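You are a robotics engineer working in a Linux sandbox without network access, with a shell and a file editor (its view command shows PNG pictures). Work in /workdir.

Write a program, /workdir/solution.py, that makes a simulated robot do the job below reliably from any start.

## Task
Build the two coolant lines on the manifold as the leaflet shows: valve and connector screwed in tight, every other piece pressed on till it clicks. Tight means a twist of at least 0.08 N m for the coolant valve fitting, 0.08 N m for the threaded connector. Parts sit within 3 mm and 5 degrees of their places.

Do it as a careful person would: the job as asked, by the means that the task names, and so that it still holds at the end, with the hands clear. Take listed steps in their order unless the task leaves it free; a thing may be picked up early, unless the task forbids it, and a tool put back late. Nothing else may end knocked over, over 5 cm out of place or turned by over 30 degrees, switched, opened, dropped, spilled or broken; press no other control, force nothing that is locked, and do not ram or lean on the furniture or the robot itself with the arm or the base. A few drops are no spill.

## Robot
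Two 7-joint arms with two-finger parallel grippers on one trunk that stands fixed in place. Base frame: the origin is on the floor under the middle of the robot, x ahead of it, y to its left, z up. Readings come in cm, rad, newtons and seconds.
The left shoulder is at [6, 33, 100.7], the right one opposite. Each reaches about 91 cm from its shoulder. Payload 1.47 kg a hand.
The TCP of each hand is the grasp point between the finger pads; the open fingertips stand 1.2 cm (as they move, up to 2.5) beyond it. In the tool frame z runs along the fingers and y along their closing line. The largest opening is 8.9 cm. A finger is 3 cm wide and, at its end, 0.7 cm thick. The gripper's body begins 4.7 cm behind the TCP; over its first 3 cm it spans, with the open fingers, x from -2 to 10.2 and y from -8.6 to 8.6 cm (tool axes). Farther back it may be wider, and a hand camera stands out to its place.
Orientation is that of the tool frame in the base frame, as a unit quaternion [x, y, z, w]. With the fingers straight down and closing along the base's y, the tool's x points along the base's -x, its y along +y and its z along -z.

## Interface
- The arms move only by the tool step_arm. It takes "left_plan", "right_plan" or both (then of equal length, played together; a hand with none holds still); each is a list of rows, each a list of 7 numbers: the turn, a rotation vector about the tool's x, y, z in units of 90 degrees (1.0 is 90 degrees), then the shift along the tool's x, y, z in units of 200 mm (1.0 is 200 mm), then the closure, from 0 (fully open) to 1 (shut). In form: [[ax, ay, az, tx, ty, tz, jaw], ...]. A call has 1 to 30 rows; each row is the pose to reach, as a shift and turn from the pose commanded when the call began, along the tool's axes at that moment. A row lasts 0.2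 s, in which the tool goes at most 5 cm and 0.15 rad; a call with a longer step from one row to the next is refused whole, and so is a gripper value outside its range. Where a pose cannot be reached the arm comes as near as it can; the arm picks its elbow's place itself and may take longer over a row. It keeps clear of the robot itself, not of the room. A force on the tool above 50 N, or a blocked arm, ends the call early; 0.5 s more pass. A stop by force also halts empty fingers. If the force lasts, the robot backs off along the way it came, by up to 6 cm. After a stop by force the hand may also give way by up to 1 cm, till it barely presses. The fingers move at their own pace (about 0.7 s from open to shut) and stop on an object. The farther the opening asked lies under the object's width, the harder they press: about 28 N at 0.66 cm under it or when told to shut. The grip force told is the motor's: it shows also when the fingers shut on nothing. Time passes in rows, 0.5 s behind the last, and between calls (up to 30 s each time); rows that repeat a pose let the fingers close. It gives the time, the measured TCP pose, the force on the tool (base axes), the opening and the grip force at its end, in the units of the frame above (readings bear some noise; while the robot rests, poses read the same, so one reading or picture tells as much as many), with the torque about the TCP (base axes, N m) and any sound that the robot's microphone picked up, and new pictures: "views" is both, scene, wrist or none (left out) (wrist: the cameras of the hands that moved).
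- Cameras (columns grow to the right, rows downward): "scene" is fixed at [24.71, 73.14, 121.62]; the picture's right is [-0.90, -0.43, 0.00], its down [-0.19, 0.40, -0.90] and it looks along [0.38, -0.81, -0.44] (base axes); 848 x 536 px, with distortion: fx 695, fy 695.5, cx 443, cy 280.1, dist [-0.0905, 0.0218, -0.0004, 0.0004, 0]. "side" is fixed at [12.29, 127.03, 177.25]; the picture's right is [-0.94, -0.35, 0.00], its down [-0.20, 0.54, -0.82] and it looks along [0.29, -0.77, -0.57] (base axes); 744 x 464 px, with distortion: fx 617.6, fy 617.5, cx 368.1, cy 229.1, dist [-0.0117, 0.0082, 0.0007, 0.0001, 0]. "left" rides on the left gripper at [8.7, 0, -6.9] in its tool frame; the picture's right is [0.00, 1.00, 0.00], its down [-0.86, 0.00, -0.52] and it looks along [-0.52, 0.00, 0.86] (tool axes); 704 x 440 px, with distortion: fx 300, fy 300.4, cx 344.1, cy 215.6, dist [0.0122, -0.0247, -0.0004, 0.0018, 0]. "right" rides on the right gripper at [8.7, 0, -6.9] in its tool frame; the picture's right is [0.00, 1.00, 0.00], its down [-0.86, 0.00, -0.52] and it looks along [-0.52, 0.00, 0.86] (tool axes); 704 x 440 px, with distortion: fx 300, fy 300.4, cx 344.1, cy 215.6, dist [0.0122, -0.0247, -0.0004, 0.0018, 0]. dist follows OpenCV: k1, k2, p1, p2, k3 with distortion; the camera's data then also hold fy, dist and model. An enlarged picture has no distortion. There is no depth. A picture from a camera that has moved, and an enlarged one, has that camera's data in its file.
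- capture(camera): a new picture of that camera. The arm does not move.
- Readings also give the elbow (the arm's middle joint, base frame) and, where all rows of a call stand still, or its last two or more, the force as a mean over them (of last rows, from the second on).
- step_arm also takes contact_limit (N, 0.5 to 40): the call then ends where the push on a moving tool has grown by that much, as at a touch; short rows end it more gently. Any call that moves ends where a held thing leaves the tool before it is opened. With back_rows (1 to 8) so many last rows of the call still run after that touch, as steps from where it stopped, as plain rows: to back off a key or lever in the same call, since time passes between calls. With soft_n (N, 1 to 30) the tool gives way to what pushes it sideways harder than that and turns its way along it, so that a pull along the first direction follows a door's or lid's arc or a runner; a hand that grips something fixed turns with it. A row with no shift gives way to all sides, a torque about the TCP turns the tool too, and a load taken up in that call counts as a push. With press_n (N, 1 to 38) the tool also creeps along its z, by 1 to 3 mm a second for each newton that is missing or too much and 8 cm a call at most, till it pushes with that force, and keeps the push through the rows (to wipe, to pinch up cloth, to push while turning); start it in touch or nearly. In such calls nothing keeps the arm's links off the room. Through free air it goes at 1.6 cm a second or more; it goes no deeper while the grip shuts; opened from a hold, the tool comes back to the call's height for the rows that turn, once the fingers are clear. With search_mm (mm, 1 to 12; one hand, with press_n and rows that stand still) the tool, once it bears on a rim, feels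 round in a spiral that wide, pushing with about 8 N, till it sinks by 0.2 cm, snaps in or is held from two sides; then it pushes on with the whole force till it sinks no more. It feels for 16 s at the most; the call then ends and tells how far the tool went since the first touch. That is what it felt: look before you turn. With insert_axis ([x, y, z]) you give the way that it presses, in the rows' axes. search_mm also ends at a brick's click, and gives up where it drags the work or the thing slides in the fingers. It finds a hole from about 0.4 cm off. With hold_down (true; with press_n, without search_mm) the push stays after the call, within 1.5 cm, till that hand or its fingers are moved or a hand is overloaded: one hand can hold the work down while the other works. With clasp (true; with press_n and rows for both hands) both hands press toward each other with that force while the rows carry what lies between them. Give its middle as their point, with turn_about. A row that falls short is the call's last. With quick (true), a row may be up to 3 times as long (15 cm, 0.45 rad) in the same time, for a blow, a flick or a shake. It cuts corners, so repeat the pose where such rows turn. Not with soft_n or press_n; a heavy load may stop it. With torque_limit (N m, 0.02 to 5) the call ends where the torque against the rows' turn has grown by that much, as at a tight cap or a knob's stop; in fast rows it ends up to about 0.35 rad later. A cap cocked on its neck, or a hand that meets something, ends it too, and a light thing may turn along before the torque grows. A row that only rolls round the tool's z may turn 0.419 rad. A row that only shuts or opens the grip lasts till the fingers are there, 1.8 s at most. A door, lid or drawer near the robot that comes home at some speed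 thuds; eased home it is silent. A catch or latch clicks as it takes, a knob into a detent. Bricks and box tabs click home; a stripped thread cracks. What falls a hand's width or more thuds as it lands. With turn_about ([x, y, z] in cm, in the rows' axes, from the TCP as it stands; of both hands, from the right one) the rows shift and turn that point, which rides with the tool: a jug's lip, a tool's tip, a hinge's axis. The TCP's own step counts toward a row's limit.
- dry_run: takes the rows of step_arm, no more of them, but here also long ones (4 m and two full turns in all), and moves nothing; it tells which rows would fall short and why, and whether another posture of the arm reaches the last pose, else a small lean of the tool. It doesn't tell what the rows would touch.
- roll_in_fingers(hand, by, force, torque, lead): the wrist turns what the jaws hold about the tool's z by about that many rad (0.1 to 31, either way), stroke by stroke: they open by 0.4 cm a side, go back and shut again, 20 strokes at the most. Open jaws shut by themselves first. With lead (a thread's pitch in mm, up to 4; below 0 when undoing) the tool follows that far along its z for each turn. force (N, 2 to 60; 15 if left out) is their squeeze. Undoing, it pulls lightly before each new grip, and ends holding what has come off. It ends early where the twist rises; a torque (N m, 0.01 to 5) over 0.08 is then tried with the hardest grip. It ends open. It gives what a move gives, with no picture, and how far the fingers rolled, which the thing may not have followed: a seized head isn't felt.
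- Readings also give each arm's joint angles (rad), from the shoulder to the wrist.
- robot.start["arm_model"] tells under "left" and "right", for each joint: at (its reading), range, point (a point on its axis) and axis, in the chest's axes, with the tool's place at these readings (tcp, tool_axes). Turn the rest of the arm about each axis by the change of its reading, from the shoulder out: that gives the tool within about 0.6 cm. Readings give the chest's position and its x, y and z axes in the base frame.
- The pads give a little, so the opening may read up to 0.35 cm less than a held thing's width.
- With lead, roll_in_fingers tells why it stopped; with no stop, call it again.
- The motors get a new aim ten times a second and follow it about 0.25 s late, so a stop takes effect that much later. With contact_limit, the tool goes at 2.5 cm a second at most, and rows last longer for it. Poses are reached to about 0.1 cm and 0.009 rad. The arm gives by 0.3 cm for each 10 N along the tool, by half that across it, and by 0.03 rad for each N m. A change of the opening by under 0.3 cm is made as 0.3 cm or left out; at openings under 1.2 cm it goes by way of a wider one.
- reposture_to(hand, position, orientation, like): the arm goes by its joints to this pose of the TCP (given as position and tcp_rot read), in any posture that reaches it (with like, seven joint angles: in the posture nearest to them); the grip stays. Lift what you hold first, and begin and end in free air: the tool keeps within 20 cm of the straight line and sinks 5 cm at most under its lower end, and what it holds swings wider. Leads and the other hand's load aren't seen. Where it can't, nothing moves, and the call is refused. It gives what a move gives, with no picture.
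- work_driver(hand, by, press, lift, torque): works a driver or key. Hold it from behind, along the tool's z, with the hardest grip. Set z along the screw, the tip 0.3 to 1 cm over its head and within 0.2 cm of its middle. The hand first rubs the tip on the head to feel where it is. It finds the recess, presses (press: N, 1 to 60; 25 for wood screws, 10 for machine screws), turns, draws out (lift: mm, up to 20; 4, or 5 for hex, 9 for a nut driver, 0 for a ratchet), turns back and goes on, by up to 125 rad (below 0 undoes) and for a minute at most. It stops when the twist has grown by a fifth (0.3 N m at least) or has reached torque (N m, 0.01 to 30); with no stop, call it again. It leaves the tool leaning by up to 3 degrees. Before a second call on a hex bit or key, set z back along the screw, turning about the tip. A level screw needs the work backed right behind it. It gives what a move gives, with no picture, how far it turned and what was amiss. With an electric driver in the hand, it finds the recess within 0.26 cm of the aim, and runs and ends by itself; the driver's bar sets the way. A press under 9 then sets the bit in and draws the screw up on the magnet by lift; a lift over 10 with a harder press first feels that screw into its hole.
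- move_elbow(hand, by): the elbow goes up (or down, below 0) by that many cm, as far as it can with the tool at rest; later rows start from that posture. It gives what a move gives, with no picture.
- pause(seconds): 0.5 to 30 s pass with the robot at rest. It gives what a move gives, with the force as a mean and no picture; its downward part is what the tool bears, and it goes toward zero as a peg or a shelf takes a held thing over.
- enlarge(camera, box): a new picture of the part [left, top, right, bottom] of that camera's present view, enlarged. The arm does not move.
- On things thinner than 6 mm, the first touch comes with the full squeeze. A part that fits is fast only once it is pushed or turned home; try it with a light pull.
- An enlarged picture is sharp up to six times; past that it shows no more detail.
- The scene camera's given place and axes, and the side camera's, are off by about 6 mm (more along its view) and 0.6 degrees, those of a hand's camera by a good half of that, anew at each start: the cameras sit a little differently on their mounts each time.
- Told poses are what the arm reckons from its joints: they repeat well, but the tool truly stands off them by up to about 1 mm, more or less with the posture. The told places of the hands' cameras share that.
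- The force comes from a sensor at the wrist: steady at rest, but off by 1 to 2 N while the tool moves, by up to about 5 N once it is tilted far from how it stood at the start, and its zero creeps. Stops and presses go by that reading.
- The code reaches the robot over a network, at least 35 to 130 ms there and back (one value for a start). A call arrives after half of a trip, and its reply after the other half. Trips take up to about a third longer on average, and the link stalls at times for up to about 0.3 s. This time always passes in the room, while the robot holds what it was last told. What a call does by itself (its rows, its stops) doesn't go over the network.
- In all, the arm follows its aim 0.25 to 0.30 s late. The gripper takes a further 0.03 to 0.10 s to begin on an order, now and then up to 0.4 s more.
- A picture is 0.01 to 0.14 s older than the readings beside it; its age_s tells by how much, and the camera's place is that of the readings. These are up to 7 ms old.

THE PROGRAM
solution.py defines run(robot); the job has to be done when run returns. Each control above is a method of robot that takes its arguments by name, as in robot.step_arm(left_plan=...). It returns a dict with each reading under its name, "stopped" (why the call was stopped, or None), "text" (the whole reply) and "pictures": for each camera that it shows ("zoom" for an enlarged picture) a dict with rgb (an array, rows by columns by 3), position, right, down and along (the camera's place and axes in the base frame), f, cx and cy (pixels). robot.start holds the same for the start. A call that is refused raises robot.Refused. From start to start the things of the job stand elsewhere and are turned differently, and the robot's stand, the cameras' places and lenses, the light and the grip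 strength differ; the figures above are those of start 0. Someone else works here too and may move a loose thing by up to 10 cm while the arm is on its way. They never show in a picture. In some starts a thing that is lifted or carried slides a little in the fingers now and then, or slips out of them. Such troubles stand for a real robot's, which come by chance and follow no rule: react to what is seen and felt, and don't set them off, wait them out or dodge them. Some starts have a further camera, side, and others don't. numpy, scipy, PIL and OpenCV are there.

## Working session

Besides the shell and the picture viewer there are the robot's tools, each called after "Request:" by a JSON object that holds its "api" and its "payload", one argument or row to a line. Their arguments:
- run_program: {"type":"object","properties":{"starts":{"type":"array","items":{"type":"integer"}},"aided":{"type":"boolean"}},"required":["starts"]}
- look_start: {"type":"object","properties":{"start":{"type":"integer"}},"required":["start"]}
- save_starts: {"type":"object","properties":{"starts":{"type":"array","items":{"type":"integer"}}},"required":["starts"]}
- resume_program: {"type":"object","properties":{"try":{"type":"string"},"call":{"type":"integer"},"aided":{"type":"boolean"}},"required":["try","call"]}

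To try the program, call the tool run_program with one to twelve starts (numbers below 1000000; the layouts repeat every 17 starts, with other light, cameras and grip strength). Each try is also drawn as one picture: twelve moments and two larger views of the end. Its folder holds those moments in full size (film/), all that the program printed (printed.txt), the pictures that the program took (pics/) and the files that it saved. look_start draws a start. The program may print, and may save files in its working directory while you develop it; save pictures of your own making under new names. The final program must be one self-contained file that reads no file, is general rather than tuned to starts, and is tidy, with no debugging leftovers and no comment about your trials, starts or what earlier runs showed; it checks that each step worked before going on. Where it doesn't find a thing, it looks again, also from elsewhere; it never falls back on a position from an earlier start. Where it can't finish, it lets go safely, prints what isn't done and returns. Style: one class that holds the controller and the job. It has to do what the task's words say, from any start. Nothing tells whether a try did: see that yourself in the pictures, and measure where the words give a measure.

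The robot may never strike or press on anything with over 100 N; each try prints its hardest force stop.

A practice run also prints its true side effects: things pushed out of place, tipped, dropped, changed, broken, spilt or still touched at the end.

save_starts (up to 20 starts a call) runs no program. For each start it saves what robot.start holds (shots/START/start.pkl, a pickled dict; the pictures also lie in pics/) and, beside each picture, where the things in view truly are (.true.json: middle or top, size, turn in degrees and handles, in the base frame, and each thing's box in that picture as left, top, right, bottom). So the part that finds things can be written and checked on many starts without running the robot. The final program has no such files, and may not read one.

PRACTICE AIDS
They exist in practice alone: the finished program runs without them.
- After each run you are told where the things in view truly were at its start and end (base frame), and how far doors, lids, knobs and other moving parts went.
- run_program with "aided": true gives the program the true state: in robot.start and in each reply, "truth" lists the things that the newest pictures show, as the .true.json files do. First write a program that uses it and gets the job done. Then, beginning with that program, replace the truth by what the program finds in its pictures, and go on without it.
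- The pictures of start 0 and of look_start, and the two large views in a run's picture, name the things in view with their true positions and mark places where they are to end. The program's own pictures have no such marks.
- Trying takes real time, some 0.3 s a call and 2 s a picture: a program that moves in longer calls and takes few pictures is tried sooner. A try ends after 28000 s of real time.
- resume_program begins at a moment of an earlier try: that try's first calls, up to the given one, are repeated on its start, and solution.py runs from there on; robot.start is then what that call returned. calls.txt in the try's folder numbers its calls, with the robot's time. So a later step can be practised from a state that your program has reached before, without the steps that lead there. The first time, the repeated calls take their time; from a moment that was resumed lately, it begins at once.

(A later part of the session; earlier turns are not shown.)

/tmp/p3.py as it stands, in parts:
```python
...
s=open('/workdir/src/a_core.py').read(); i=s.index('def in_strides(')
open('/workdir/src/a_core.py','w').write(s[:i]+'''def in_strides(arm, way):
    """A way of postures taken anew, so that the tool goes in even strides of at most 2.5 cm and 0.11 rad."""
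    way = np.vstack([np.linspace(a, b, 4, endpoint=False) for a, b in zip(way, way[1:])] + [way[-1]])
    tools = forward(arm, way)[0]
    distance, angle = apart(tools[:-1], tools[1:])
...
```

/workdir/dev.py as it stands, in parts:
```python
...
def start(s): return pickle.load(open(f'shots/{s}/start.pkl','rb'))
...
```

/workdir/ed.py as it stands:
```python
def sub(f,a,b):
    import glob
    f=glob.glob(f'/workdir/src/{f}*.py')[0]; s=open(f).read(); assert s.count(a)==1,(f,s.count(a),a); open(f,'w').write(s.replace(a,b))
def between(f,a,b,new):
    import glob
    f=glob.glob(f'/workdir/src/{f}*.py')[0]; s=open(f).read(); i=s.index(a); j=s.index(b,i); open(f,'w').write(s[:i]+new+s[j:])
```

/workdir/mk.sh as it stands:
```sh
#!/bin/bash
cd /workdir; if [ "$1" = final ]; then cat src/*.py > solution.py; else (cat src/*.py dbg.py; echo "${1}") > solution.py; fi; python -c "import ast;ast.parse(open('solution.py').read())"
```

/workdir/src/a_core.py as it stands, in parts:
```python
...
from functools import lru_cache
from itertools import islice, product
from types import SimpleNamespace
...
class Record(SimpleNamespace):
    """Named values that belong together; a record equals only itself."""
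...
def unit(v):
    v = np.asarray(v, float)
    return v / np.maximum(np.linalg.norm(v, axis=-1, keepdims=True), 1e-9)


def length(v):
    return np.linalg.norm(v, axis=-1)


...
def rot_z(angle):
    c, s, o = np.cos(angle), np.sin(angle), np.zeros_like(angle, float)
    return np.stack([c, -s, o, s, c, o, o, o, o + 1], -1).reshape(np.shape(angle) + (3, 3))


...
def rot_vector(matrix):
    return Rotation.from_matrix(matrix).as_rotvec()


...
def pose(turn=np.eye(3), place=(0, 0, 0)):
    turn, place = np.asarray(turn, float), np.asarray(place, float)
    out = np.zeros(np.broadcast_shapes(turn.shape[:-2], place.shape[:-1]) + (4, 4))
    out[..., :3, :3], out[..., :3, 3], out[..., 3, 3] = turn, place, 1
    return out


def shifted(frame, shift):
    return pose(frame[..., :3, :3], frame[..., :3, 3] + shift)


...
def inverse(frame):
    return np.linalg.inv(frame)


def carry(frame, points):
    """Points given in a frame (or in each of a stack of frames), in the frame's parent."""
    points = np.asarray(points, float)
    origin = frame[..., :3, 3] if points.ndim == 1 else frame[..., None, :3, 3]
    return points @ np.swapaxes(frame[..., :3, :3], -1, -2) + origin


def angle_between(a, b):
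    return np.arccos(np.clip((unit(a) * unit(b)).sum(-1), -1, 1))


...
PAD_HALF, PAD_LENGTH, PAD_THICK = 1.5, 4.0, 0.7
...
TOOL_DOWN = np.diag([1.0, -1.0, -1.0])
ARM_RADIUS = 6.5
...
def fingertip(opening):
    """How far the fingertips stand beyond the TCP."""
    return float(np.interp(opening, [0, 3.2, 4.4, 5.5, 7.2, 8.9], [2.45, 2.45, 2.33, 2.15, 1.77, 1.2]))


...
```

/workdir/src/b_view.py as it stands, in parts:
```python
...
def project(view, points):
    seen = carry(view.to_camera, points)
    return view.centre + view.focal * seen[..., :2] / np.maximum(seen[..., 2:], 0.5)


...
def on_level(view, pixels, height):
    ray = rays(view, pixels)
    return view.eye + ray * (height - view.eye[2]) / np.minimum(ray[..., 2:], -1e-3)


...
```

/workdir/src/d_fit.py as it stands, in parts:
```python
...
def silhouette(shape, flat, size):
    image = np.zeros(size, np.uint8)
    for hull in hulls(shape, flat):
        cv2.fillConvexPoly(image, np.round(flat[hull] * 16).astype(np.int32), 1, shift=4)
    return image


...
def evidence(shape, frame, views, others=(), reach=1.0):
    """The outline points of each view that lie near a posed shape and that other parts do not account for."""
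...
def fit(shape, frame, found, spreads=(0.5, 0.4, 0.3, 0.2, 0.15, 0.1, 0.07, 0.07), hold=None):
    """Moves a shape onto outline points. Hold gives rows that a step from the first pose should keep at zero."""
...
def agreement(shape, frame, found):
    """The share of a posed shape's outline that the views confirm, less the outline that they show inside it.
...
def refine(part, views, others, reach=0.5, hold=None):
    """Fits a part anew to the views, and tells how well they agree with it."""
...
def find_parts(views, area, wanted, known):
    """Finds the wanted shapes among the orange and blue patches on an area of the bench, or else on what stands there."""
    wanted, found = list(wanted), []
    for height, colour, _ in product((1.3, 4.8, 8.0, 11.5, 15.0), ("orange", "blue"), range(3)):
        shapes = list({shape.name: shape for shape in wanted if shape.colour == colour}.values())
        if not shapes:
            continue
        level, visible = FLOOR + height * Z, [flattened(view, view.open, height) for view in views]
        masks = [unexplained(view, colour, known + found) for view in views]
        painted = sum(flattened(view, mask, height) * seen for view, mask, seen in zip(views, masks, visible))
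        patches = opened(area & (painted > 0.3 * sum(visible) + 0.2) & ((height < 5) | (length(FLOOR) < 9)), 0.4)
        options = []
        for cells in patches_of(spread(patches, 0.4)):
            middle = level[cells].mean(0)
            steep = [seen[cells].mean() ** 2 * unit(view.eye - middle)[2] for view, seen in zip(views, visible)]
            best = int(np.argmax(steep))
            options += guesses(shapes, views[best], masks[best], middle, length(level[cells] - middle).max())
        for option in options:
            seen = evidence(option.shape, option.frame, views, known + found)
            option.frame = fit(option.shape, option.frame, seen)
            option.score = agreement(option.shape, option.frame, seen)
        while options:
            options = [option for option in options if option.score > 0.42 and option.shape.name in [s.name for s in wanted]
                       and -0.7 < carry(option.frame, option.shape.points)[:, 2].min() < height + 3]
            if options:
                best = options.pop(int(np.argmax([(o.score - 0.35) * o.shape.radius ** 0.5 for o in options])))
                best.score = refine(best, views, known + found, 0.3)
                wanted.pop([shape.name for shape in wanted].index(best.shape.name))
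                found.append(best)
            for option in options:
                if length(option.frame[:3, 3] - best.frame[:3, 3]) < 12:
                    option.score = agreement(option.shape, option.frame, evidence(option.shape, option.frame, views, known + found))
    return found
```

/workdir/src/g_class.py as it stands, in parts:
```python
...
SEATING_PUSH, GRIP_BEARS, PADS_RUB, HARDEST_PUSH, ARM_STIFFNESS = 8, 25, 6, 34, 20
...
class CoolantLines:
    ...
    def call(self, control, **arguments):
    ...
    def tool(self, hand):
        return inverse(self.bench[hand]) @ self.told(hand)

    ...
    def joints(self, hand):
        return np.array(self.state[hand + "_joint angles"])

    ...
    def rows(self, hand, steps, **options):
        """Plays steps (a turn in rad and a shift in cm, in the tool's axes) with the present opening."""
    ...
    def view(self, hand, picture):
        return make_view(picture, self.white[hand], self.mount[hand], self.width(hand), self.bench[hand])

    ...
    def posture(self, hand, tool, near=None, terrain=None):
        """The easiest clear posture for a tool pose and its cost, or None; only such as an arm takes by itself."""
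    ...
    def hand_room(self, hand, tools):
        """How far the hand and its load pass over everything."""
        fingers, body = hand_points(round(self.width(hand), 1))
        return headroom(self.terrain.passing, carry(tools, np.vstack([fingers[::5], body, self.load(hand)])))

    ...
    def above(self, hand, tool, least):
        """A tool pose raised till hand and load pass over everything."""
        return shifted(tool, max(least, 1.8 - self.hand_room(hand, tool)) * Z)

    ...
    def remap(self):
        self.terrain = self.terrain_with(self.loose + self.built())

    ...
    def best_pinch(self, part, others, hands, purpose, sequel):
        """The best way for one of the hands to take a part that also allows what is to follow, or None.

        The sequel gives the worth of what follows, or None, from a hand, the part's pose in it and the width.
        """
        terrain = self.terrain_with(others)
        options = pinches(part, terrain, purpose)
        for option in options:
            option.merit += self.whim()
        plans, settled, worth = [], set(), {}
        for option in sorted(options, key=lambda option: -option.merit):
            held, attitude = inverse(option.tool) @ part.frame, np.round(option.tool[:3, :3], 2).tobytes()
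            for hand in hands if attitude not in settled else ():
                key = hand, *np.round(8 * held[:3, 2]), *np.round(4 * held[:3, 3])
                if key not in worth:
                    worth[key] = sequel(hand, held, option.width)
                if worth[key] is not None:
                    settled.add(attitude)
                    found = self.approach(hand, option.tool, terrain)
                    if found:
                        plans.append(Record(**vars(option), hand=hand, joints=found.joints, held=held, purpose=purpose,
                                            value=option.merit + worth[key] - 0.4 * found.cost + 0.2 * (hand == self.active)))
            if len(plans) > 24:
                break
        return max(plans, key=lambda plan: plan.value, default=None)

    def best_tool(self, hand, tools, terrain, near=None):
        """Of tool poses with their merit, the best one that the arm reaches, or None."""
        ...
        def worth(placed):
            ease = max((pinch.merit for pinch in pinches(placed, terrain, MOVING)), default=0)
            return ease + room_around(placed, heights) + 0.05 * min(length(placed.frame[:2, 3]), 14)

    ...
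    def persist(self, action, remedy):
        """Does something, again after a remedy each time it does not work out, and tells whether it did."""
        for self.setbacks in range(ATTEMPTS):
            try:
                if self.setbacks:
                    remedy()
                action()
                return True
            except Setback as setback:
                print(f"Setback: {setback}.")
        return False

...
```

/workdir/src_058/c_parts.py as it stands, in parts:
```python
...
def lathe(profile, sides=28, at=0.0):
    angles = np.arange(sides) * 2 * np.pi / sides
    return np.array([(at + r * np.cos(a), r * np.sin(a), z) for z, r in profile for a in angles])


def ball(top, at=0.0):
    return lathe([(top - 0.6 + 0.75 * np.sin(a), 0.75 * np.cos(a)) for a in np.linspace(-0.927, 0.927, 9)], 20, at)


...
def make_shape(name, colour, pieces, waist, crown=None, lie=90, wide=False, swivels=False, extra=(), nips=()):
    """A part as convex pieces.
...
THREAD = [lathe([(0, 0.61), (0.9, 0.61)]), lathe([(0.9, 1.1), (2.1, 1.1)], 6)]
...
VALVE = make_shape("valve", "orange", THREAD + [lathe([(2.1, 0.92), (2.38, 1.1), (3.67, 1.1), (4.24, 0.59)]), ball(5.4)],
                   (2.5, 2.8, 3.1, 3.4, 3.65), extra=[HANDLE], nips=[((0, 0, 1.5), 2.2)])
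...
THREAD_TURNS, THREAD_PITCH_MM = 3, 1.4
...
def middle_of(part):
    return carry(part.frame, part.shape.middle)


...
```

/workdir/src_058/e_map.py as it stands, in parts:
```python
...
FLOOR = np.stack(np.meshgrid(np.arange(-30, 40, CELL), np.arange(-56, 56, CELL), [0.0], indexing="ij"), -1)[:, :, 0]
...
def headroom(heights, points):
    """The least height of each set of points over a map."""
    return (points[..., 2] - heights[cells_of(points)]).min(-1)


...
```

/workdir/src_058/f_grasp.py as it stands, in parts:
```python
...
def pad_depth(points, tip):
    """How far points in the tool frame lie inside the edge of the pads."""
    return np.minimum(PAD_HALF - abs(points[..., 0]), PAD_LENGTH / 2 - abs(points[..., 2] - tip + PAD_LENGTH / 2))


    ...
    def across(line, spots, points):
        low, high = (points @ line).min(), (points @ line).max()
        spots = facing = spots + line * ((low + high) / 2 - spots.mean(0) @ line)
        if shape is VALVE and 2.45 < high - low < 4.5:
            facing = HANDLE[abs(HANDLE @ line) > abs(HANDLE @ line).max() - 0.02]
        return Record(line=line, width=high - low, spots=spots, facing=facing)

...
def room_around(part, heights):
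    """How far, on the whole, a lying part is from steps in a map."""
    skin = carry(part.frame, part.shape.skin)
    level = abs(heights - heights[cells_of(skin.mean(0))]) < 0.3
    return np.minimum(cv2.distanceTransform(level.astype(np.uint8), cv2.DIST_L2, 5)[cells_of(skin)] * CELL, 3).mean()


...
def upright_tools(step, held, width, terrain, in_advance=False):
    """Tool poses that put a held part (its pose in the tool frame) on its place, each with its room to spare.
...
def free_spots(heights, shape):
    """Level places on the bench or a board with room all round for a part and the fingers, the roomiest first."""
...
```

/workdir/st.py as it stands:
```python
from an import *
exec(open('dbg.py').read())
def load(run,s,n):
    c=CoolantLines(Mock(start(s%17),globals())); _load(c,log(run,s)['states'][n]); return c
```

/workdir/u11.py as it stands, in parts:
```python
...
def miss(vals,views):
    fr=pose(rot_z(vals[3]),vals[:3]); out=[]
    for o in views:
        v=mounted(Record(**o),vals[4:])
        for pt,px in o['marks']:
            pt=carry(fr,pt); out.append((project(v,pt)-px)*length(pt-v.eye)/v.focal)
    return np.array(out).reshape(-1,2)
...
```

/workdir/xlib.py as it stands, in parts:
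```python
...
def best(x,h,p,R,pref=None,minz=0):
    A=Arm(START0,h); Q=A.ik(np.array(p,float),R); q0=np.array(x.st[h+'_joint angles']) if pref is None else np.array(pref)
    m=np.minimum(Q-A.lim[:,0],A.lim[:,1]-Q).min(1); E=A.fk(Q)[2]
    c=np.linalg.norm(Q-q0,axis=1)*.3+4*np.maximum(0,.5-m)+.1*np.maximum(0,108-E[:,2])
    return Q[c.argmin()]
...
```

```bash
cd /workdir; python - <<'EOF'
import glob
for f in sorted(glob.glob('src/*.py')):
    for i,l in enumerate(open(f).read().splitlines()):
        if len(l)>120: print(f[4],i+1,l)
EOF
cp solution.py /tmp/before_wrap.py
```

```text
a 194             + joints ** 2 @ [0, 0, 0.5, 0, 0.3, 0, 0.04] + 1.5 * np.exp(-(joints[..., 1] ** 2 + joints[..., 5] ** 2) / 0.25))
a 244     return np.stack([np.interp(at, effort, column) for column in np.transpose(corners)], -1), np.interp(at, effort, shares)
c 18     return [piece + 1.7 * i * Z for i in range(beads) for piece in (lathe([(0, 1), (0.82, 1), (1.58, 0.46)]), ball(2.6))]
c 52 VALVE = make_shape("valve", "orange", THREAD + [lathe([(2.1, 0.92), (2.38, 1.1), (3.67, 1.1), (4.24, 0.59)]), ball(5.4)],
d 66         near = np.flatnonzero(length(seen.pixels - project(view, middle)) * depth < 1.3 * (shape.radius + reach) * view.focal)
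d 114         visible = cv2.remap(view.open.astype(np.float32), *((loop - 2) / zoom + flat.min(0)).T[:, None].astype(np.float32), 0).mean()
d 150             shift = (fit(VALVE, frame, evidence(VALVE, frame, [view], (), 0.3), (0.1, 0.05), only_across) - frame)[:3, 3]
d 195             image = silhouette(shape, (shape.points - shape.middle) @ turn.T @ axes.T / step + half, (2 * half + 1,) * 2)
d 205                 out.append(Record(shape=shape, frame=pose(turn, on_level(view, project(view, place), height) - turn @ shape.middle)))
d 210     """Finds the wanted shapes among the orange and blue patches on an area of the bench, or else on what stands there."""
d 231             options = [option for option in options if option.score > 0.42 and option.shape.name in [s.name for s in wanted]
d 240                     option.score = agreement(option.shape, option.frame, evidence(option.shape, option.frame, views, known + found))
e 149         base[((FLOOR[..., :2] > np.subtract(low[:2], 0.05)) & (FLOOR[..., :2] < np.add(high[:2], 0.05))).all(-1)] = high[2]
f 42         return [across(line @ turn, shape.skin.mean(0)[None], shape.skin) for line in rot_z(np.radians(np.arange(0, 180, 15))) @ X]
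f 70     depths, facing = (pad_depth(carry(inverse(tools) @ part.frame, touch), tip) for touch in (entry.spots, entry.facing))
f 101             yield shift, Record(shape=part.shape, frame=shifted(part.frame, shift - max(0, headroom(heights, path[-1])) * Z))
f 114     skin, path = carry(part.frame, part.shape.skin), np.linspace(0, 1, 10)[:, None, None, None] * (shift + 0.5 * unit(shift))
f 124         bite = np.minimum(np.minimum(PAD_HALF - abs(own[..., 0]), PAD_THICK - abs(own[..., 1]) + 0.3), fingertip(0) - own[..., 2])
g 67         return (np.array([self.state[hand + "_ft_force"], self.state[hand + "_ft_torque"]]) @ self.bench[hand][:3, :3]).ravel()
g 124         """Takes the fingertips to a pose against a resistance. The arm gives, so its aim is led on by what is missing."""
g 151         self.rows(hand, np.zeros((3, 6)), press_n=force, search_mm=reach, insert_axis=(-self.tool(hand)[2, :3]).tolist())
g 161         while self.clicks == clicks and borne < force and start[2, 3] - min(aim[2, 3] + 2.5, self.tool(hand)[2, 3]) < 1.0:
g 162             aim = shifted(aim, (start - self.tool(hand))[:3, 3] * [1, 1, 0] - np.clip((force - borne) / 20, 0.12, 0.4) * Z)
g 197         """The arms stay within the bench's ends, where walls may stand, or at least no farther out than the shoulders."""
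g 220         return np.minimum(headroom((terrain or self.terrain).arm, balls) - ARM_RADIUS, np.concatenate(gaps_to, -1).min(-1))
g 270         """Ways of postures from one toward another that keep clear of everything, and farther where the elbow may swing."""
g 349         return (heights[end] - heights[0], way[end]) if clear and abs(heights[end] - heights[0]) > 0.6 else (0.0, joints)
g 361         found = self.posture(hand, self.above(hand, tool, least), near) or self.posture(hand, self.above(hand, tool, 2.0), near)
g 375             found = self.posture(hand, inverse(self.bench[hand]) @ pose(rot_z(side * spin) @ TOOL_DOWN, place), terrain=self.terrain)
g 403             spot = self.posture(hand, tool, self.joints(hand)) if sight[2] < -0.45 and self.hand_room(hand, tool) > 1.5 else None
g 421             return (4 * abs(spot.sight[2] + steepness) + (0 if toward is None else 4 * (1 - unit(spot.sight[:2]) @ toward[:2]))
g 459             return -2.5 * min((0.5 * length(rot_vector(spot.turn @ old.turn.T)) + 2 * angle_between(spot.sight, old.sight)
g 552                                             value=option.merit + worth[key] - 0.4 * found.cost + 0.2 * (hand == self.active)))
g 593         spots = [spot for spot in free_spots(heights, part.shape) if not clear_of or length(spot - middle_of(clear_of)) > 12]
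g 594         for spot in sorted(spots[:8], key=lambda spot: sum(shape is part.shape and length(spot - old) < 2 for shape, old in self.laid)):
g 677         firm = np.array([0.7, 0.7 if shape is VALVE else 3.0, 0.7, 2.5, 2.5, 2.5])[:, None] * np.kron(np.eye(2), tool[:3, :3].T)
g 799         plan = self.best_tool(hand, upright_tools(step, self.held.pose, self.held.width, self.terrain), self.terrain, self.joints(hand))
g 904         self.call("roll_in_fingers", hand=hand, by=THREAD_TURNS * 2 * np.pi - 1.3, force=15, torque=0.06, lead=THREAD_PITCH_MM)
g 928         """Takes a part on its ball from above, turns it as it is to stand and, if it is not yet fast, presses it home."""
g 962         return Record(score=max(scores), aside=length(offset[:2]), high=offset[2], tilt=tilt, twist=twist, askew=np.hypot(tilt, twist))
g 1011         if len(nozzles) < 2 or min(refine(one, views, others + [other], 0.4) for one, other in (nozzles, nozzles[::-1])) < 0.4:
g 1017         """Turns the branch on its ball by the foot of a nozzle, till it stands as it should. It springs back a little."""
```

```bash
cd /workdir; cp -r src src_prewrap; cat > e27.py <<'EOF'
from ed import *
sub('a','''            + joints ** 2 @ [0, 0, 0.5, 0, 0.3, 0, 0.04] + 1.5 * np.exp(''','''            + joints ** 2 @ [0, 0, 0.5, 0, 0.3, 0, 0.04]
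            + 1.5 * np.exp(''')
sub('a','''    return np.stack([np.interp(at, effort, column) for column in np.transpose(corners)], -1), np.interp(at, effort, shares)''',
'''    places = np.stack([np.interp(at, effort, column) for column in np.transpose(corners)], -1)
    return places, np.interp(at, effort, shares)''')
sub('c','''    return [piece + 1.7 * i * Z for i in range(beads) for piece in (lathe([(0, 1), (0.82, 1), (1.58, 0.46)]), ball(2.6))]''',
'''    bead = lathe([(0, 1), (0.82, 1), (1.58, 0.46)]), ball(2.6)
    return [piece + 1.7 * i * Z for i in range(beads) for piece in bead]''')
sub('c','''VALVE = make_shape("valve", "orange", THREAD + [lathe(''','''VALVE = make_shape("valve", "orange",
                   THREAD + [lathe(''')
sub('d','''        near = np.flatnonzero(length(seen.pixels - project(view, middle)) * depth < 1.3 * (shape.radius + reach) * view.focal)''',
'''        off_middle = length(seen.pixels - project(view, middle)) * depth / view.focal
        near = np.flatnonzero(off_middle < 1.3 * (shape.radius + reach))''')
sub('d','''        visible = cv2.remap(view.open.astype(np.float32), *((loop - 2) / zoom + flat.min(0)).T[:, None].astype(np.float32), 0).mean()''',
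'''        outline = ((loop - 2) / zoom + flat.min(0)).T[:, None].astype(np.float32)
        visible = cv2.remap(view.open.astype(np.float32), *outline, cv2.INTER_NEAREST).mean()''')
sub('d','''            shift = (fit(VALVE, frame, evidence(VALVE, frame, [view], (), 0.3), (0.1, 0.05), only_across) - frame)[:3, 3]''',
'''            fitted = fit(VALVE, frame, evidence(VALVE, frame, [view], (), 0.3), (0.1, 0.05), only_across)
            shift = (fitted - frame)[:3, 3]''')
sub('d','''            image = silhouette(shape, (shape.points - shape.middle) @ turn.T @ axes.T / step + half, (2 * half + 1,) * 2)''',
'''            flat = (shape.points - shape.middle) @ turn.T @ axes.T / step + half
            image = silhouette(shape, flat, (2 * half + 1,) * 2)''')
sub('d','''                out.append(Record(shape=shape, frame=pose(turn, on_level(view, project(view, place), height) - turn @ shape.middle)))''',
'''                place = on_level(view, project(view, place), height)
                out.append(Record(shape=shape, frame=pose(turn, place - turn @ shape.middle)))''')
sub('d','''on an area of the bench, or else on what stands there."""''','''on an area of the bench, or on what stands there."""''')
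sub('d','''            options = [option for option in options if option.score > 0.42 and option.shape.name in [s.name for s in wanted]
''','''            options = [option for option in options if option.score > 0.42 and option.shape in wanted
''')
sub('d','''                wanted.pop([shape.name for shape in wanted].index(best.shape.name))''','''                wanted.remove(best.shape)''')
sub('d','''                    option.score = agreement(option.shape, option.frame, evidence(option.shape, option.frame, views, known + found))''',
'''                    seen = evidence(option.shape, option.frame, views, known + found)
                    option.score = agreement(option.shape, option.frame, seen)''')
sub('d','''        shapes = list({shape.name: shape for shape in wanted if shape.colour == colour}.values())''',
'''        shapes = [shape for shape in dict.fromkeys(wanted) if shape.colour == colour]''')
sub('e','''        base[((FLOOR[..., :2] > np.subtract(low[:2], 0.05)) & (FLOOR[..., :2] < np.add(high[:2], 0.05))).all(-1)] = high[2]''',
'''        within = (FLOOR[..., :2] > np.subtract(low[:2], 0.05)) & (FLOOR[..., :2] < np.add(high[:2], 0.05))
        base[within.all(-1)] = high[2]''')
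sub('f','''        return [across(line @ turn, shape.skin.mean(0)[None], shape.skin) for line in rot_z(np.radians(np.arange(0, 180, 15))) @ X]''',
'''        return [across(line @ turn, shape.skin.mean(0)[None], shape.skin)
                for line in rot_z(np.radians(np.arange(0, 180, 15))) @ X]''')
sub('f','''    depths, facing = (pad_depth(carry(inverse(tools) @ part.frame, touch), tip) for touch in (entry.spots, entry.facing))''',
'''    depths, facing = (pad_depth(carry(inverse(tools) @ part.frame, touch), tip)
                      for touch in (entry.spots, entry.facing))''')
sub('f','''            yield shift, Record(shape=part.shape, frame=shifted(part.frame, shift - max(0, headroom(heights, path[-1])) * Z))''',
'''            drop = max(0, headroom(heights, path[-1]))
            yield shift, Record(shape=part.shape, frame=shifted(part.frame, shift - drop * Z))''')
sub('f','''    skin, path = carry(part.frame, part.shape.skin), np.linspace(0, 1, 10)[:, None, None, None] * (shift + 0.5 * unit(shift))''',
'''    skin = carry(part.frame, part.shape.skin)
    path = np.linspace(0, 1, 10)[:, None, None, None] * (shift + 0.5 * unit(shift))''')
sub('f','''        bite = np.minimum(np.minimum(PAD_HALF - abs(own[..., 0]), PAD_THICK - abs(own[..., 1]) + 0.3), fingertip(0) - own[..., 2])''',
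'''        bite = np.min([PAD_HALF - abs(own[..., 0]), PAD_THICK - abs(own[..., 1]) + 0.3, fingertip(0) - own[..., 2]], 0)''')
sub('g','''        return (np.array([self.state[hand + "_ft_force"], self.state[hand + "_ft_torque"]]) @ self.bench[hand][:3, :3]).ravel()''',
'''        readings = np.array([self.state[hand + "_ft_force"], self.state[hand + "_ft_torque"]])
        return (readings @ self.bench[hand][:3, :3]).ravel()''')
sub('g','''Takes the fingertips to a pose against a resistance. The arm gives, so its aim is led on by what is missing.''','''Takes the fingertips to a pose against a resistance: as the arm gives, its aim is led on by the miss.''')
sub('g','''        self.rows(hand, np.zeros((3, 6)), press_n=force, search_mm=reach, insert_axis=(-self.tool(hand)[2, :3]).tolist())''',
'''        down = -self.tool(hand)[2, :3]
        self.rows(hand, np.zeros((3, 6)), press_n=force, search_mm=reach, insert_axis=down.tolist())''')
sub('g','''        while self.clicks == clicks and borne < force and start[2, 3] - min(aim[2, 3] + 2.5, self.tool(hand)[2, 3]) < 1.0:
            aim = shifted(aim, (start - self.tool(hand))[:3, 3] * [1, 1, 0] - np.clip((force - borne) / 20, 0.12, 0.4) * Z)
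''','''        while self.clicks == clicks and borne < force:
            given = (start - self.tool(hand))[:3, 3]
            if given[2] >= 1.0 or start[2, 3] - aim[2, 3] >= 3.5:
                break
            aim = shifted(aim, given * [1, 1, 0] - np.clip((force - borne) / ARM_STIFFNESS, 0.12, 0.4) * Z)
''')
sub('g','''The arms stay within the bench's ends, where walls may stand, or at least no farther out than the shoulders.''','''The arms stay within the bench's ends, where walls may stand, or else no farther out than the shoulders.''')
sub('g','''        return np.minimum(headroom((terrain or self.terrain).arm, balls) - ARM_RADIUS, np.concatenate(gaps_to, -1).min(-1))''',
'''        over_bench = headroom((terrain or self.terrain).arm, balls) - ARM_RADIUS
        return np.minimum(over_bench, np.concatenate(gaps_to, -1).min(-1))''')
sub('g','''Ways of postures from one toward another that keep clear of everything, and farther where the elbow may swing.''','''Ways from one posture toward another that keep clear of everything, and farther where the elbow may swing.''')
sub('g','''        return (heights[end] - heights[0], way[end]) if clear and abs(heights[end] - heights[0]) > 0.6 else (0.0, joints)''',
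'''        lift = heights[end] - heights[0]
        return (lift, way[end]) if clear and abs(lift) > 0.6 else (0.0, joints)''')
sub('g','''        found = self.posture(hand, self.above(hand, tool, least), near) or self.posture(hand, self.above(hand, tool, 2.0), near)''',
'''        found = (self.posture(hand, self.above(hand, tool, least), near)
                 or self.posture(hand, self.above(hand, tool, 2.0), near))''')
sub('g','''            found = self.posture(hand, inverse(self.bench[hand]) @ pose(rot_z(side * spin) @ TOOL_DOWN, place), terrain=self.terrain)''',
'''            tool = inverse(self.bench[hand]) @ pose(rot_z(side * spin) @ TOOL_DOWN, place)
            found = self.posture(hand, tool, terrain=self.terrain)''')
sub('g','''            spot = self.posture(hand, tool, self.joints(hand)) if sight[2] < -0.45 and self.hand_room(hand, tool) > 1.5 else None
''','''            spot = sight[2] < -0.45 and self.hand_room(hand, tool) > 1.5 and self.posture(hand, tool, self.joints(hand))
''')
sub('g','''            return (4 * abs(spot.sight[2] + steepness) + (0 if toward is None else 4 * (1 - unit(spot.sight[:2]) @ toward[:2]))
                    + sum(0.2 * length(spot.joints - old.joints) + 5 * max(0, 1 - angle_between(spot.sight, old.sight))
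                          for old in taken))''','''            astray = 0 if toward is None else 1 - unit(spot.sight[:2]) @ toward[:2]
            return (4 * abs(spot.sight[2] + steepness) + 4 * astray
                    + sum(0.2 * length(spot.joints - old.joints) + 5 * max(0, 1 - angle_between(spot.sight, old.sight))
                          for old in taken))''')
sub('g','''            return -2.5 * min((0.5 * length(rot_vector(spot.turn @ old.turn.T)) + 2 * angle_between(spot.sight, old.sight)
                               for old in seen), default=-2 * spot.sight[2])''','''            differences = [0.5 * length(rot_vector(spot.turn @ old.turn.T)) + 2 * angle_between(spot.sight, old.sight)
                           for old in seen]
            return -2.5 * min(differences, default=-2 * spot.sight[2])''')
sub('g','''                        plans.append(Record(**vars(option), hand=hand, joints=found.joints, held=held, purpose=purpose,
                                            value=option.merit + worth[key] - 0.4 * found.cost + 0.2 * (hand == self.active)))''',
'''                        value = option.merit + worth[key] - 0.4 * found.cost + 0.2 * (hand == self.active)
                        plans.append(Record(**vars(option), hand=hand, joints=found.joints, held=held, purpose=purpose,
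                                            value=value))''')
sub('g','''        spots = [spot for spot in free_spots(heights, part.shape) if not clear_of or length(spot - middle_of(clear_of)) > 12]
        for spot in sorted(spots[:8], key=lambda spot: sum(shape is part.shape and length(spot - old) < 2 for shape, old in self.laid)):''',
'''        spots = [spot for spot in free_spots(heights, part.shape)
                 if not clear_of or length(spot - middle_of(clear_of)) > 12]
        used = [spot for shape, spot in self.laid if shape is part.shape]
        for spot in sorted(spots[:8], key=lambda spot: sum(length(spot - old) < 2 for old in used)):''')
sub('g','''        firm = np.array([0.7, 0.7 if shape is VALVE else 3.0, 0.7, 2.5, 2.5, 2.5])[:, None] * np.kron(np.eye(2), tool[:3, :3].T)''',
'''        firm = np.diag([0.7, 0.7 if shape is VALVE else 3.0, 0.7, 2.5, 2.5, 2.5]) @ np.kron(np.eye(2), tool[:3, :3].T)''')
sub('g','''        plan = self.best_tool(hand, upright_tools(step, self.held.pose, self.held.width, self.terrain), self.terrain, self.joints(hand))''',
'''        tools = upright_tools(step, self.held.pose, self.held.width, self.terrain)
        plan = self.best_tool(hand, tools, self.terrain, self.joints(hand))''')
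sub('g','''        self.call("roll_in_fingers", hand=hand, by=THREAD_TURNS * 2 * np.pi - 1.3, force=15, torque=0.06, lead=THREAD_PITCH_MM)''',
'''        self.call("roll_in_fingers", hand=hand, by=THREAD_TURNS * 2 * np.pi - 1.3, force=15, torque=0.06,
                  lead=THREAD_PITCH_MM)''')
sub('g','''Takes a part on its ball from above, turns it as it is to stand and, if it is not yet fast, presses it home.''','''Takes a part on its ball from above, turns it as it is to stand and, unless it is fast, presses it home.''')
sub('g','''        return Record(score=max(scores), aside=length(offset[:2]), high=offset[2], tilt=tilt, twist=twist, askew=np.hypot(tilt, twist))''',
'''        return Record(high=offset[2], twist=twist, askew=np.hypot(tilt, twist))''')
sub('g','''        if len(nozzles) < 2 or min(refine(one, views, others + [other], 0.4) for one, other in (nozzles, nozzles[::-1])) < 0.4:
''','''        if len(nozzles) < 2 or any(refine(one, views, others + [other], 0.4) < 0.4 for one, other in permutations(nozzles)):
''')
sub('g','''Turns the branch on its ball by the foot of a nozzle, till it stands as it should. It springs back a little.''','''Turns the branch on its ball by a nozzle's foot, till it stands as it should. It springs back a little.''')
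sub('a','from itertools import islice, product','from itertools import islice, permutations, product')
EOF
python e27.py; ./mk.sh final; awk 'length>120{print FILENAME": "FNR": "$0}' src/*.py; grep -n "score\|aside\|\.tilt" src/g_class.py | head -30
```

```text
src/g_class.py: 1027:         if len(nozzles) < 2 or any(refine(one, views, others + [other], 0.4) < 0.4 for one, other in permutations(nozzles)):
135:        """Pushes a held part down till a click, this force or this height, giving way where a ball guides it aside."""
141:            aside = np.clip(borne * [0.8, 0.8, 0] / ARM_STIFFNESS, -0.15, 0.15)
142:            self.glide(hand, shifted(self.aimed(hand), aside - 0.13 * Z), 0.1)
450:            bench, score = find_manifold(views)
451:            if score > 0.4:
721:    def move_aside(self, part, clear_of=None, purpose=MOVING):
733:        moved = self.move_aside(part, purpose=GATHERING)
742:        return any(self.move_aside(other, part) for other in sorted(eases, key=eases.get) if eases[other] < alone - 0.1)
755:        for aside in (0, 0.6, 1.2, 1.8, 2.4):
756:            for (shift, gain), side in product(gains, {aside, -aside}):
790:            if self.move_aside(part):
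805:            remedies = self.move_aside, self.uncover, self.gather, self.nudge
964:        scores = [refine(trial, views, others, 0.4) for trial in trials]
965:        seen = inverse(step.frame) @ trials[int(np.argmax(scores))].frame
972:        unseen = max(scores) < (0.15 if self.carried_by(step) else 0.3)
```

```bash
cd /workdir; python - <<'EOF'
from ed import *
sub('g','''        if len(nozzles) < 2 or any(refine(one, views, others + [other], 0.4) < 0.4 for one, other in permutations(nozzles)):
''','''        if len(nozzles) < 2 or any(refine(a, views, others + [b], 0.4) < 0.4 for a, b in permutations(nozzles)):
''')
EOF
./mk.sh final; awk 'length>120{print FILENAME": "FNR": "$0}' src/*.py; cat v/simA.txt; cat sim.py | head -70
```

```text
 4 OK  rows3401 cpu65 y-38.6 free[0.0, 0.0, 0.01, 0.01, 0.01, 0.01] carry n381 high168 front21 mv:bra mv:rou mv:rou mv:con mv:val VAL CON SHO BRA ROU ROU LON FLA BRA ROU ROU FLA
 6 OK  rows3293 cpu68 y-38.7 free[0.01, 0.01, 0.01, 0.03, 0.03, 0.03] carry n301 high61 front7 push:bra[ 2. -2.] mv:bra mv:fla mv:rou mv:rou VAL CON SHO mv:bra BRA ROU ROU LON FLA BRA ROU ROU FLA
 7 OK  rows3170 cpu58 y-38.9 free[0.0, 0.01, 0.02, 0.02, 0.02, 0.03] carry n305 high130 front22 mv:bra mv:rou mv:rou mv:con mv:sho VAL CON SHO BRA ROU ROU LON FLA BRA ROU ROU FLA
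 9 OK  rows3235 cpu66 y-37.8 free[0.01, 0.01, 0.02, 0.02, 0.02, 0.03] carry n360 high117 front5 mv:fla mv:rou mv:rou mv:con mv:bra VAL CON SHO BRA ROU ROU LON FLA BRA ROU ROU FLA
 0 OK  rows3391 cpu56 y-40.6 free[0.02, 0.02, 0.02, 0.03, 0.05, 0.06] carry n395 high83 front27 mv:bra mv:fla mv:rou mv:sho mv:con VAL CON SHO BRA ROU ROU LON FLA BRA ROU ROU FLA
"""offline whole-job simulation: planning and routing only"""
import an
from st import *
import traceback
RUNS={**{s:43 for s in(0,1,3,5,6,7,9)},**{s:44 for s in(8,10,11,12,13,14,15,16)},2:39,4:37}
def survey_views(s):
    P=log(RUNS[s],s)['pics']; i=[p['tag'] for p in P].index('survey'); out=[]
    while i<len(P) and P[i]['tag']=='survey': out.append(V(P[i])); i+=1
    return out
def resurvey(s):
    views=survey_views(s); front,back=free_depth(views)
    loose=find_parts(views,(BACK>front-2)&(BACK<back+1)&(BESIDE<48),ALLS,[])
    pickle.dump((map_ground(views,front,back,loose),[(p.shape.name,p.frame) for p in loose],bench_ends(views,pose())),open(f'/tmp/sv{s}.pkl','wb'))
    return s,len(loose),bench_ends(views,pose()),round(front,1)
def surveyed(s):
    L=log(RUNS[s],s); tr=open(f'runs/{RUNS[s]:03d}_start{s}/trace.txt').read().splitlines()
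    n=[int(l[1:l.index(']')]) for l in tr if '> survey' in l][0]
    c=CoolantLines(Mock(start(s),globals()))
    for k,v in _U(io.BytesIO(zlib.decompress(L['states'][n]))).load().items(): setattr(c,k,v)
    g,loose,bench,lane,hands=L['snaps'][0]
    g,loose,ends=pickle.load(open(f'/tmp/sv{s}.pkl','rb')); c.ends=np.sort([*c.ends,*ends])[[0,-1]]
    c.ground,c.loose,c.bench,c.hands=g,parts_of(loose),bench,hands
    c.steps=leaflet_steps()
    if not hasattr(c,'resting') or c.resting is None: c.resting=dict.fromkeys(HANDS)
    c.remap(); c.set_lane(1.0)
    return c
from st import _U
def simulate(s,verbose=False,mod=None,c=None):
    c=c or surveyed(s); c.robot=M=Mock2(start(s),globals()); M.bind(c); out=[]; ymin=[0.0]; worst=[9.0]
    if mod: mod(c)
    step_arm=M.step_arm
    def sa(**k):
        r=step_arm(**k); h='left' if 'left_plan' in k else 'right'
        ymin[0]=min(ymin[0],c.arm_places(h,r[h+'_joint angles'])[1][:,1].min()); return r
    M.step_arm=sa; car=[]; FREE=[]
    ga=c.go_along
    def go_along(h,way):
        FREE.append(freedom(c.arms[h],way).min())
        if c.held: car.extend(carry(c.arm_places(h,way)[0]@c.held.pose,c.held.part.shape.middle))
        return ga(h,way)
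    c.go_along=go_along
    M.roll_in_fingers=lambda **k:{'stopped':None,'text':''}
    c.look_at=lambda *a:None; c.inspect=lambda *a:None; c.check_hold=lambda:None; an.coverage=lambda *a:1.0
    want=[2.0]
    def grip(h,o):
        c.opening[h]=o; c.state[h+'_gripper_width']=o if o>0 else want[0]
    c.grip=grip
    bp=c.best_pinch
    def best_pinch(*a):
        p=bp(*a)
        if p: want[0]=p.width
        return p
    c.best_pinch=best_pinch
    pt=c.pinch_top
    def pinch_top(step,turn,headings=None,crown=None):
        want[0]=(crown or step.shape.crown)[1]; return pt(step,turn,headings,crown)
    c.pinch_top=pinch_top
    c.push=lambda h,f:True
    c.relax=lambda h:None
    c.settle=lambda *a:None
    c.wiggle=lambda h:None
    gl=c.glide
    def glide(h,goal,stride=1.5,swing=0.12,**o):
        if o.get('contact_limit')==3 and not c.held and c.opening[h]>0:
            low=headroom(c.ground,carry(goal,hand_points(round(c.opening[h],1))[0]))
            if low<0: gl(h,shifted(goal,-low*Z),stride,swing); return 'touch'
        return gl(h,goal,stride,swing,**o)
    c.glide=glide
    def tighten(step):
        h=c.pinch_top(step,-1.9*Z)[0]; c.twist(h,-1.7); c.let_go_of_top(h)
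```

```bash
cd /workdir; python - <<'EOF'
from ed import *
sub('g','''            except Setback as setback:
                print(f"Setback: {setback}.")''','''            except (Setback, ValueError, cv2.error) as setback:
                print(f"Setback: {setback}.")''')
EOF
./mk.sh final; while pgrep -f "sim.py" >/dev/null; do sleep 10; done; cat v/simA.txt
```

```text
 4 OK  rows3401 cpu65 y-38.6 free[0.0, 0.0, 0.01, 0.01, 0.01, 0.01] carry n381 high168 front21 mv:bra mv:rou mv:rou mv:con mv:val VAL CON SHO BRA ROU ROU LON FLA BRA ROU ROU FLA
 6 OK  rows3293 cpu68 y-38.7 free[0.01, 0.01, 0.01, 0.03, 0.03, 0.03] carry n301 high61 front7 push:bra[ 2. -2.] mv:bra mv:fla mv:rou mv:rou VAL CON SHO mv:bra BRA ROU ROU LON FLA BRA ROU ROU FLA
 7 OK  rows3170 cpu58 y-38.9 free[0.0, 0.01, 0.02, 0.02, 0.02, 0.03] carry n305 high130 front22 mv:bra mv:rou mv:rou mv:con mv:sho VAL CON SHO BRA ROU ROU LON FLA BRA ROU ROU FLA
 9 OK  rows3235 cpu66 y-37.8 free[0.01, 0.01, 0.02, 0.02, 0.02, 0.03] carry n360 high117 front5 mv:fla mv:rou mv:rou mv:con mv:bra VAL CON SHO BRA ROU ROU LON FLA BRA ROU ROU FLA
 0 OK  rows3391 cpu56 y-40.6 free[0.02, 0.02, 0.02, 0.03, 0.05, 0.06] carry n395 high83 front27 mv:bra mv:fla mv:rou mv:sho mv:con VAL CON SHO BRA ROU ROU LON FLA BRA ROU ROU FLA
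 1 OK  rows3282 cpu78 y-41.5 free[0.03, 0.03, 0.04, 0.07, 0.07, 0.08] carry n320 high92 front9 mv:bra mv:fla mv:rou mv:rou mv:sho VAL CON SHO BRA ROU ROU LON FLA BRA ROU ROU FLA
 2 OK  rows3149 cpu52 y-40.1 free[0.02, 0.03, 0.04, 0.05, 0.06, 0.07] carry n261 high96 front4 mv:bra mv:rou mv:con VAL CON SHO BRA ROU ROU LON FLA BRA ROU ROU FLA
 3 OK  rows3149 cpu55 y-37.8 free[0.02, 0.03, 0.03, 0.04, 0.04, 0.05] carry n291 high90 front4 mv:bra push:fla[2. 5.] mv:fla mv:val VAL CON SHO BRA ROU ROU LON FLA BRA ROU ROU FLA
 5 OK  rows3437 cpu75 y-37.8 free[0.01, 0.01, 0.02, 0.03, 0.06, 0.11] carry n303 high119 front21 mv:bra mv:fla mv:val mv:lon mv:rou push:con[8. 0.] mv:con VAL CON SHO BRA ROU ROU LON FLA BRA ROU ROU FLA
 8 OK  rows3558 cpu65 y-35.3 free[0.01, 0.04, 0.04, 0.05, 0.05, 0.05] carry n332 high73 front6 mv:val mv:rou mv:fla push:rou[0. 5.] push:rou[-1. -2.] mv:rou mv:con VAL CON SHO BRA ROU ROU LON FLA BRA ROU ROU FLA
10 OK  rows3427 cpu106 y-41.3 free[0.01, 0.02, 0.03, 0.03, 0.03, 0.04] carry n294 high86 front7 push:bra[-0. -8.] mv:bra mv:val push:con[ 3. -7.] mv:lon VAL CON SHO BRA ROU ROU LON FLA BRA ROU ROU FLA
11 OK  rows3501 cpu67 y-37.1 free[0.03, 0.03, 0.04, 0.04, 0.05, 0.06] carry n333 high67 front7 mv:fla mv:val mv:rou mv:rou mv:con VAL CON SHO BRA ROU ROU LON FLA BRA ROU ROU FLA
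12 OK  rows3271 cpu73 y-39.2 free[0.03, 0.04, 0.05, 0.05, 0.05, 0.06] carry n344 high88 front25 mv:bra mv:val mv:rou mv:rou mv:con VAL CON SHO BRA ROU ROU LON FLA BRA ROU ROU FLA
13 OK  rows3283 cpu66 y-39.3 free[0.04, 0.05, 0.05, 0.07, 0.07, 0.07] carry n327 high78 front4 mv:bra mv:rou mv:rou mv:val mv:con VAL CON SHO BRA ROU ROU LON FLA BRA ROU ROU FLA
14 OK  rows3456 cpu97 y-40.8 free[0.02, 0.02, 0.02, 0.03, 0.03, 0.03] carry n365 high125 front21 mv:bra mv:fla mv:rou mv:rou mv:con VAL CON SHO BRA ROU ROU LON FLA BRA ROU ROU FLA
15 OK  rows3665 cpu108 y-40.6 free[0.01, 0.03, 0.04, 0.08, 0.08, 0.08] carry n375 high116 front23 mv:bra mv:val mv:rou mv:rou mv:con mv:fla mv:lon VAL CON SHO BRA ROU ROU LON FLA BRA ROU ROU FLA
16 OK  rows3285 cpu70 y-38.4 free[0.03, 0.03, 0.04, 0.05, 0.08, 0.08] carry n326 high106 front11 mv:bra mv:fla mv:rou mv:con mv:rou mv:sho VAL CON SHO BRA ROU ROU LON FLA BRA ROU ROU FLA
```

```bash
cd /workdir; cp -r src src_060; ./mk.sh 'TRIES=6'; sed -n 80,140p dbg.py
```

```text
    _wrap(s,'examine',lambda r:{k:round(float(v),3) for k,v in vars(r).items()})
    for n in('fitting_pinch','moving_pinch'):
        def mk(f,n=n):
            def g(*a):
                r=f(*a)
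                if s.tag[-1]!='lies_ready': s.LOG(f"  {n} {P(r)}")
                return r
            return g
        setattr(s,n,mk(getattr(s,n)))
    import builtins
    globals()['print']=lambda *a:(s.LOG('!! '+' '.join(map(str,a))),builtins.print(f'[{N[0]}]',*a))
    globals()['ATTEMPTS']=TRIES
    if STOP is not None:
        class Halt(BaseException): pass
        f=s.carry_out
        def co(step):
            if s.steps.index(step)>=STOP: raise Halt()
            f(step)
        s.carry_out=co
    try:
        if RESUME:
            import base64
            _load(s,base64.b64decode(RESUME[1])); N[0]=(globals().get("AT") or RESUME[0])+2
            if EXP: EXP(s,robot)
            else: s.build(); s.withdraw()
        else: s.run()
    except BaseException as e:
        if type(e).__name__!='Halt': builtins.print(traceback.format_exc()[-900:])
    builtins.print('calls',N[0],'clock',round(s.state['clock']),'cpu',round(time.process_time()))
    open('trace.txt','w').write('\n'.join(lines)); pickle.dump(dict(pics=pics,snaps=snaps,states=s.STATES),open('log.pkl','wb'))
```

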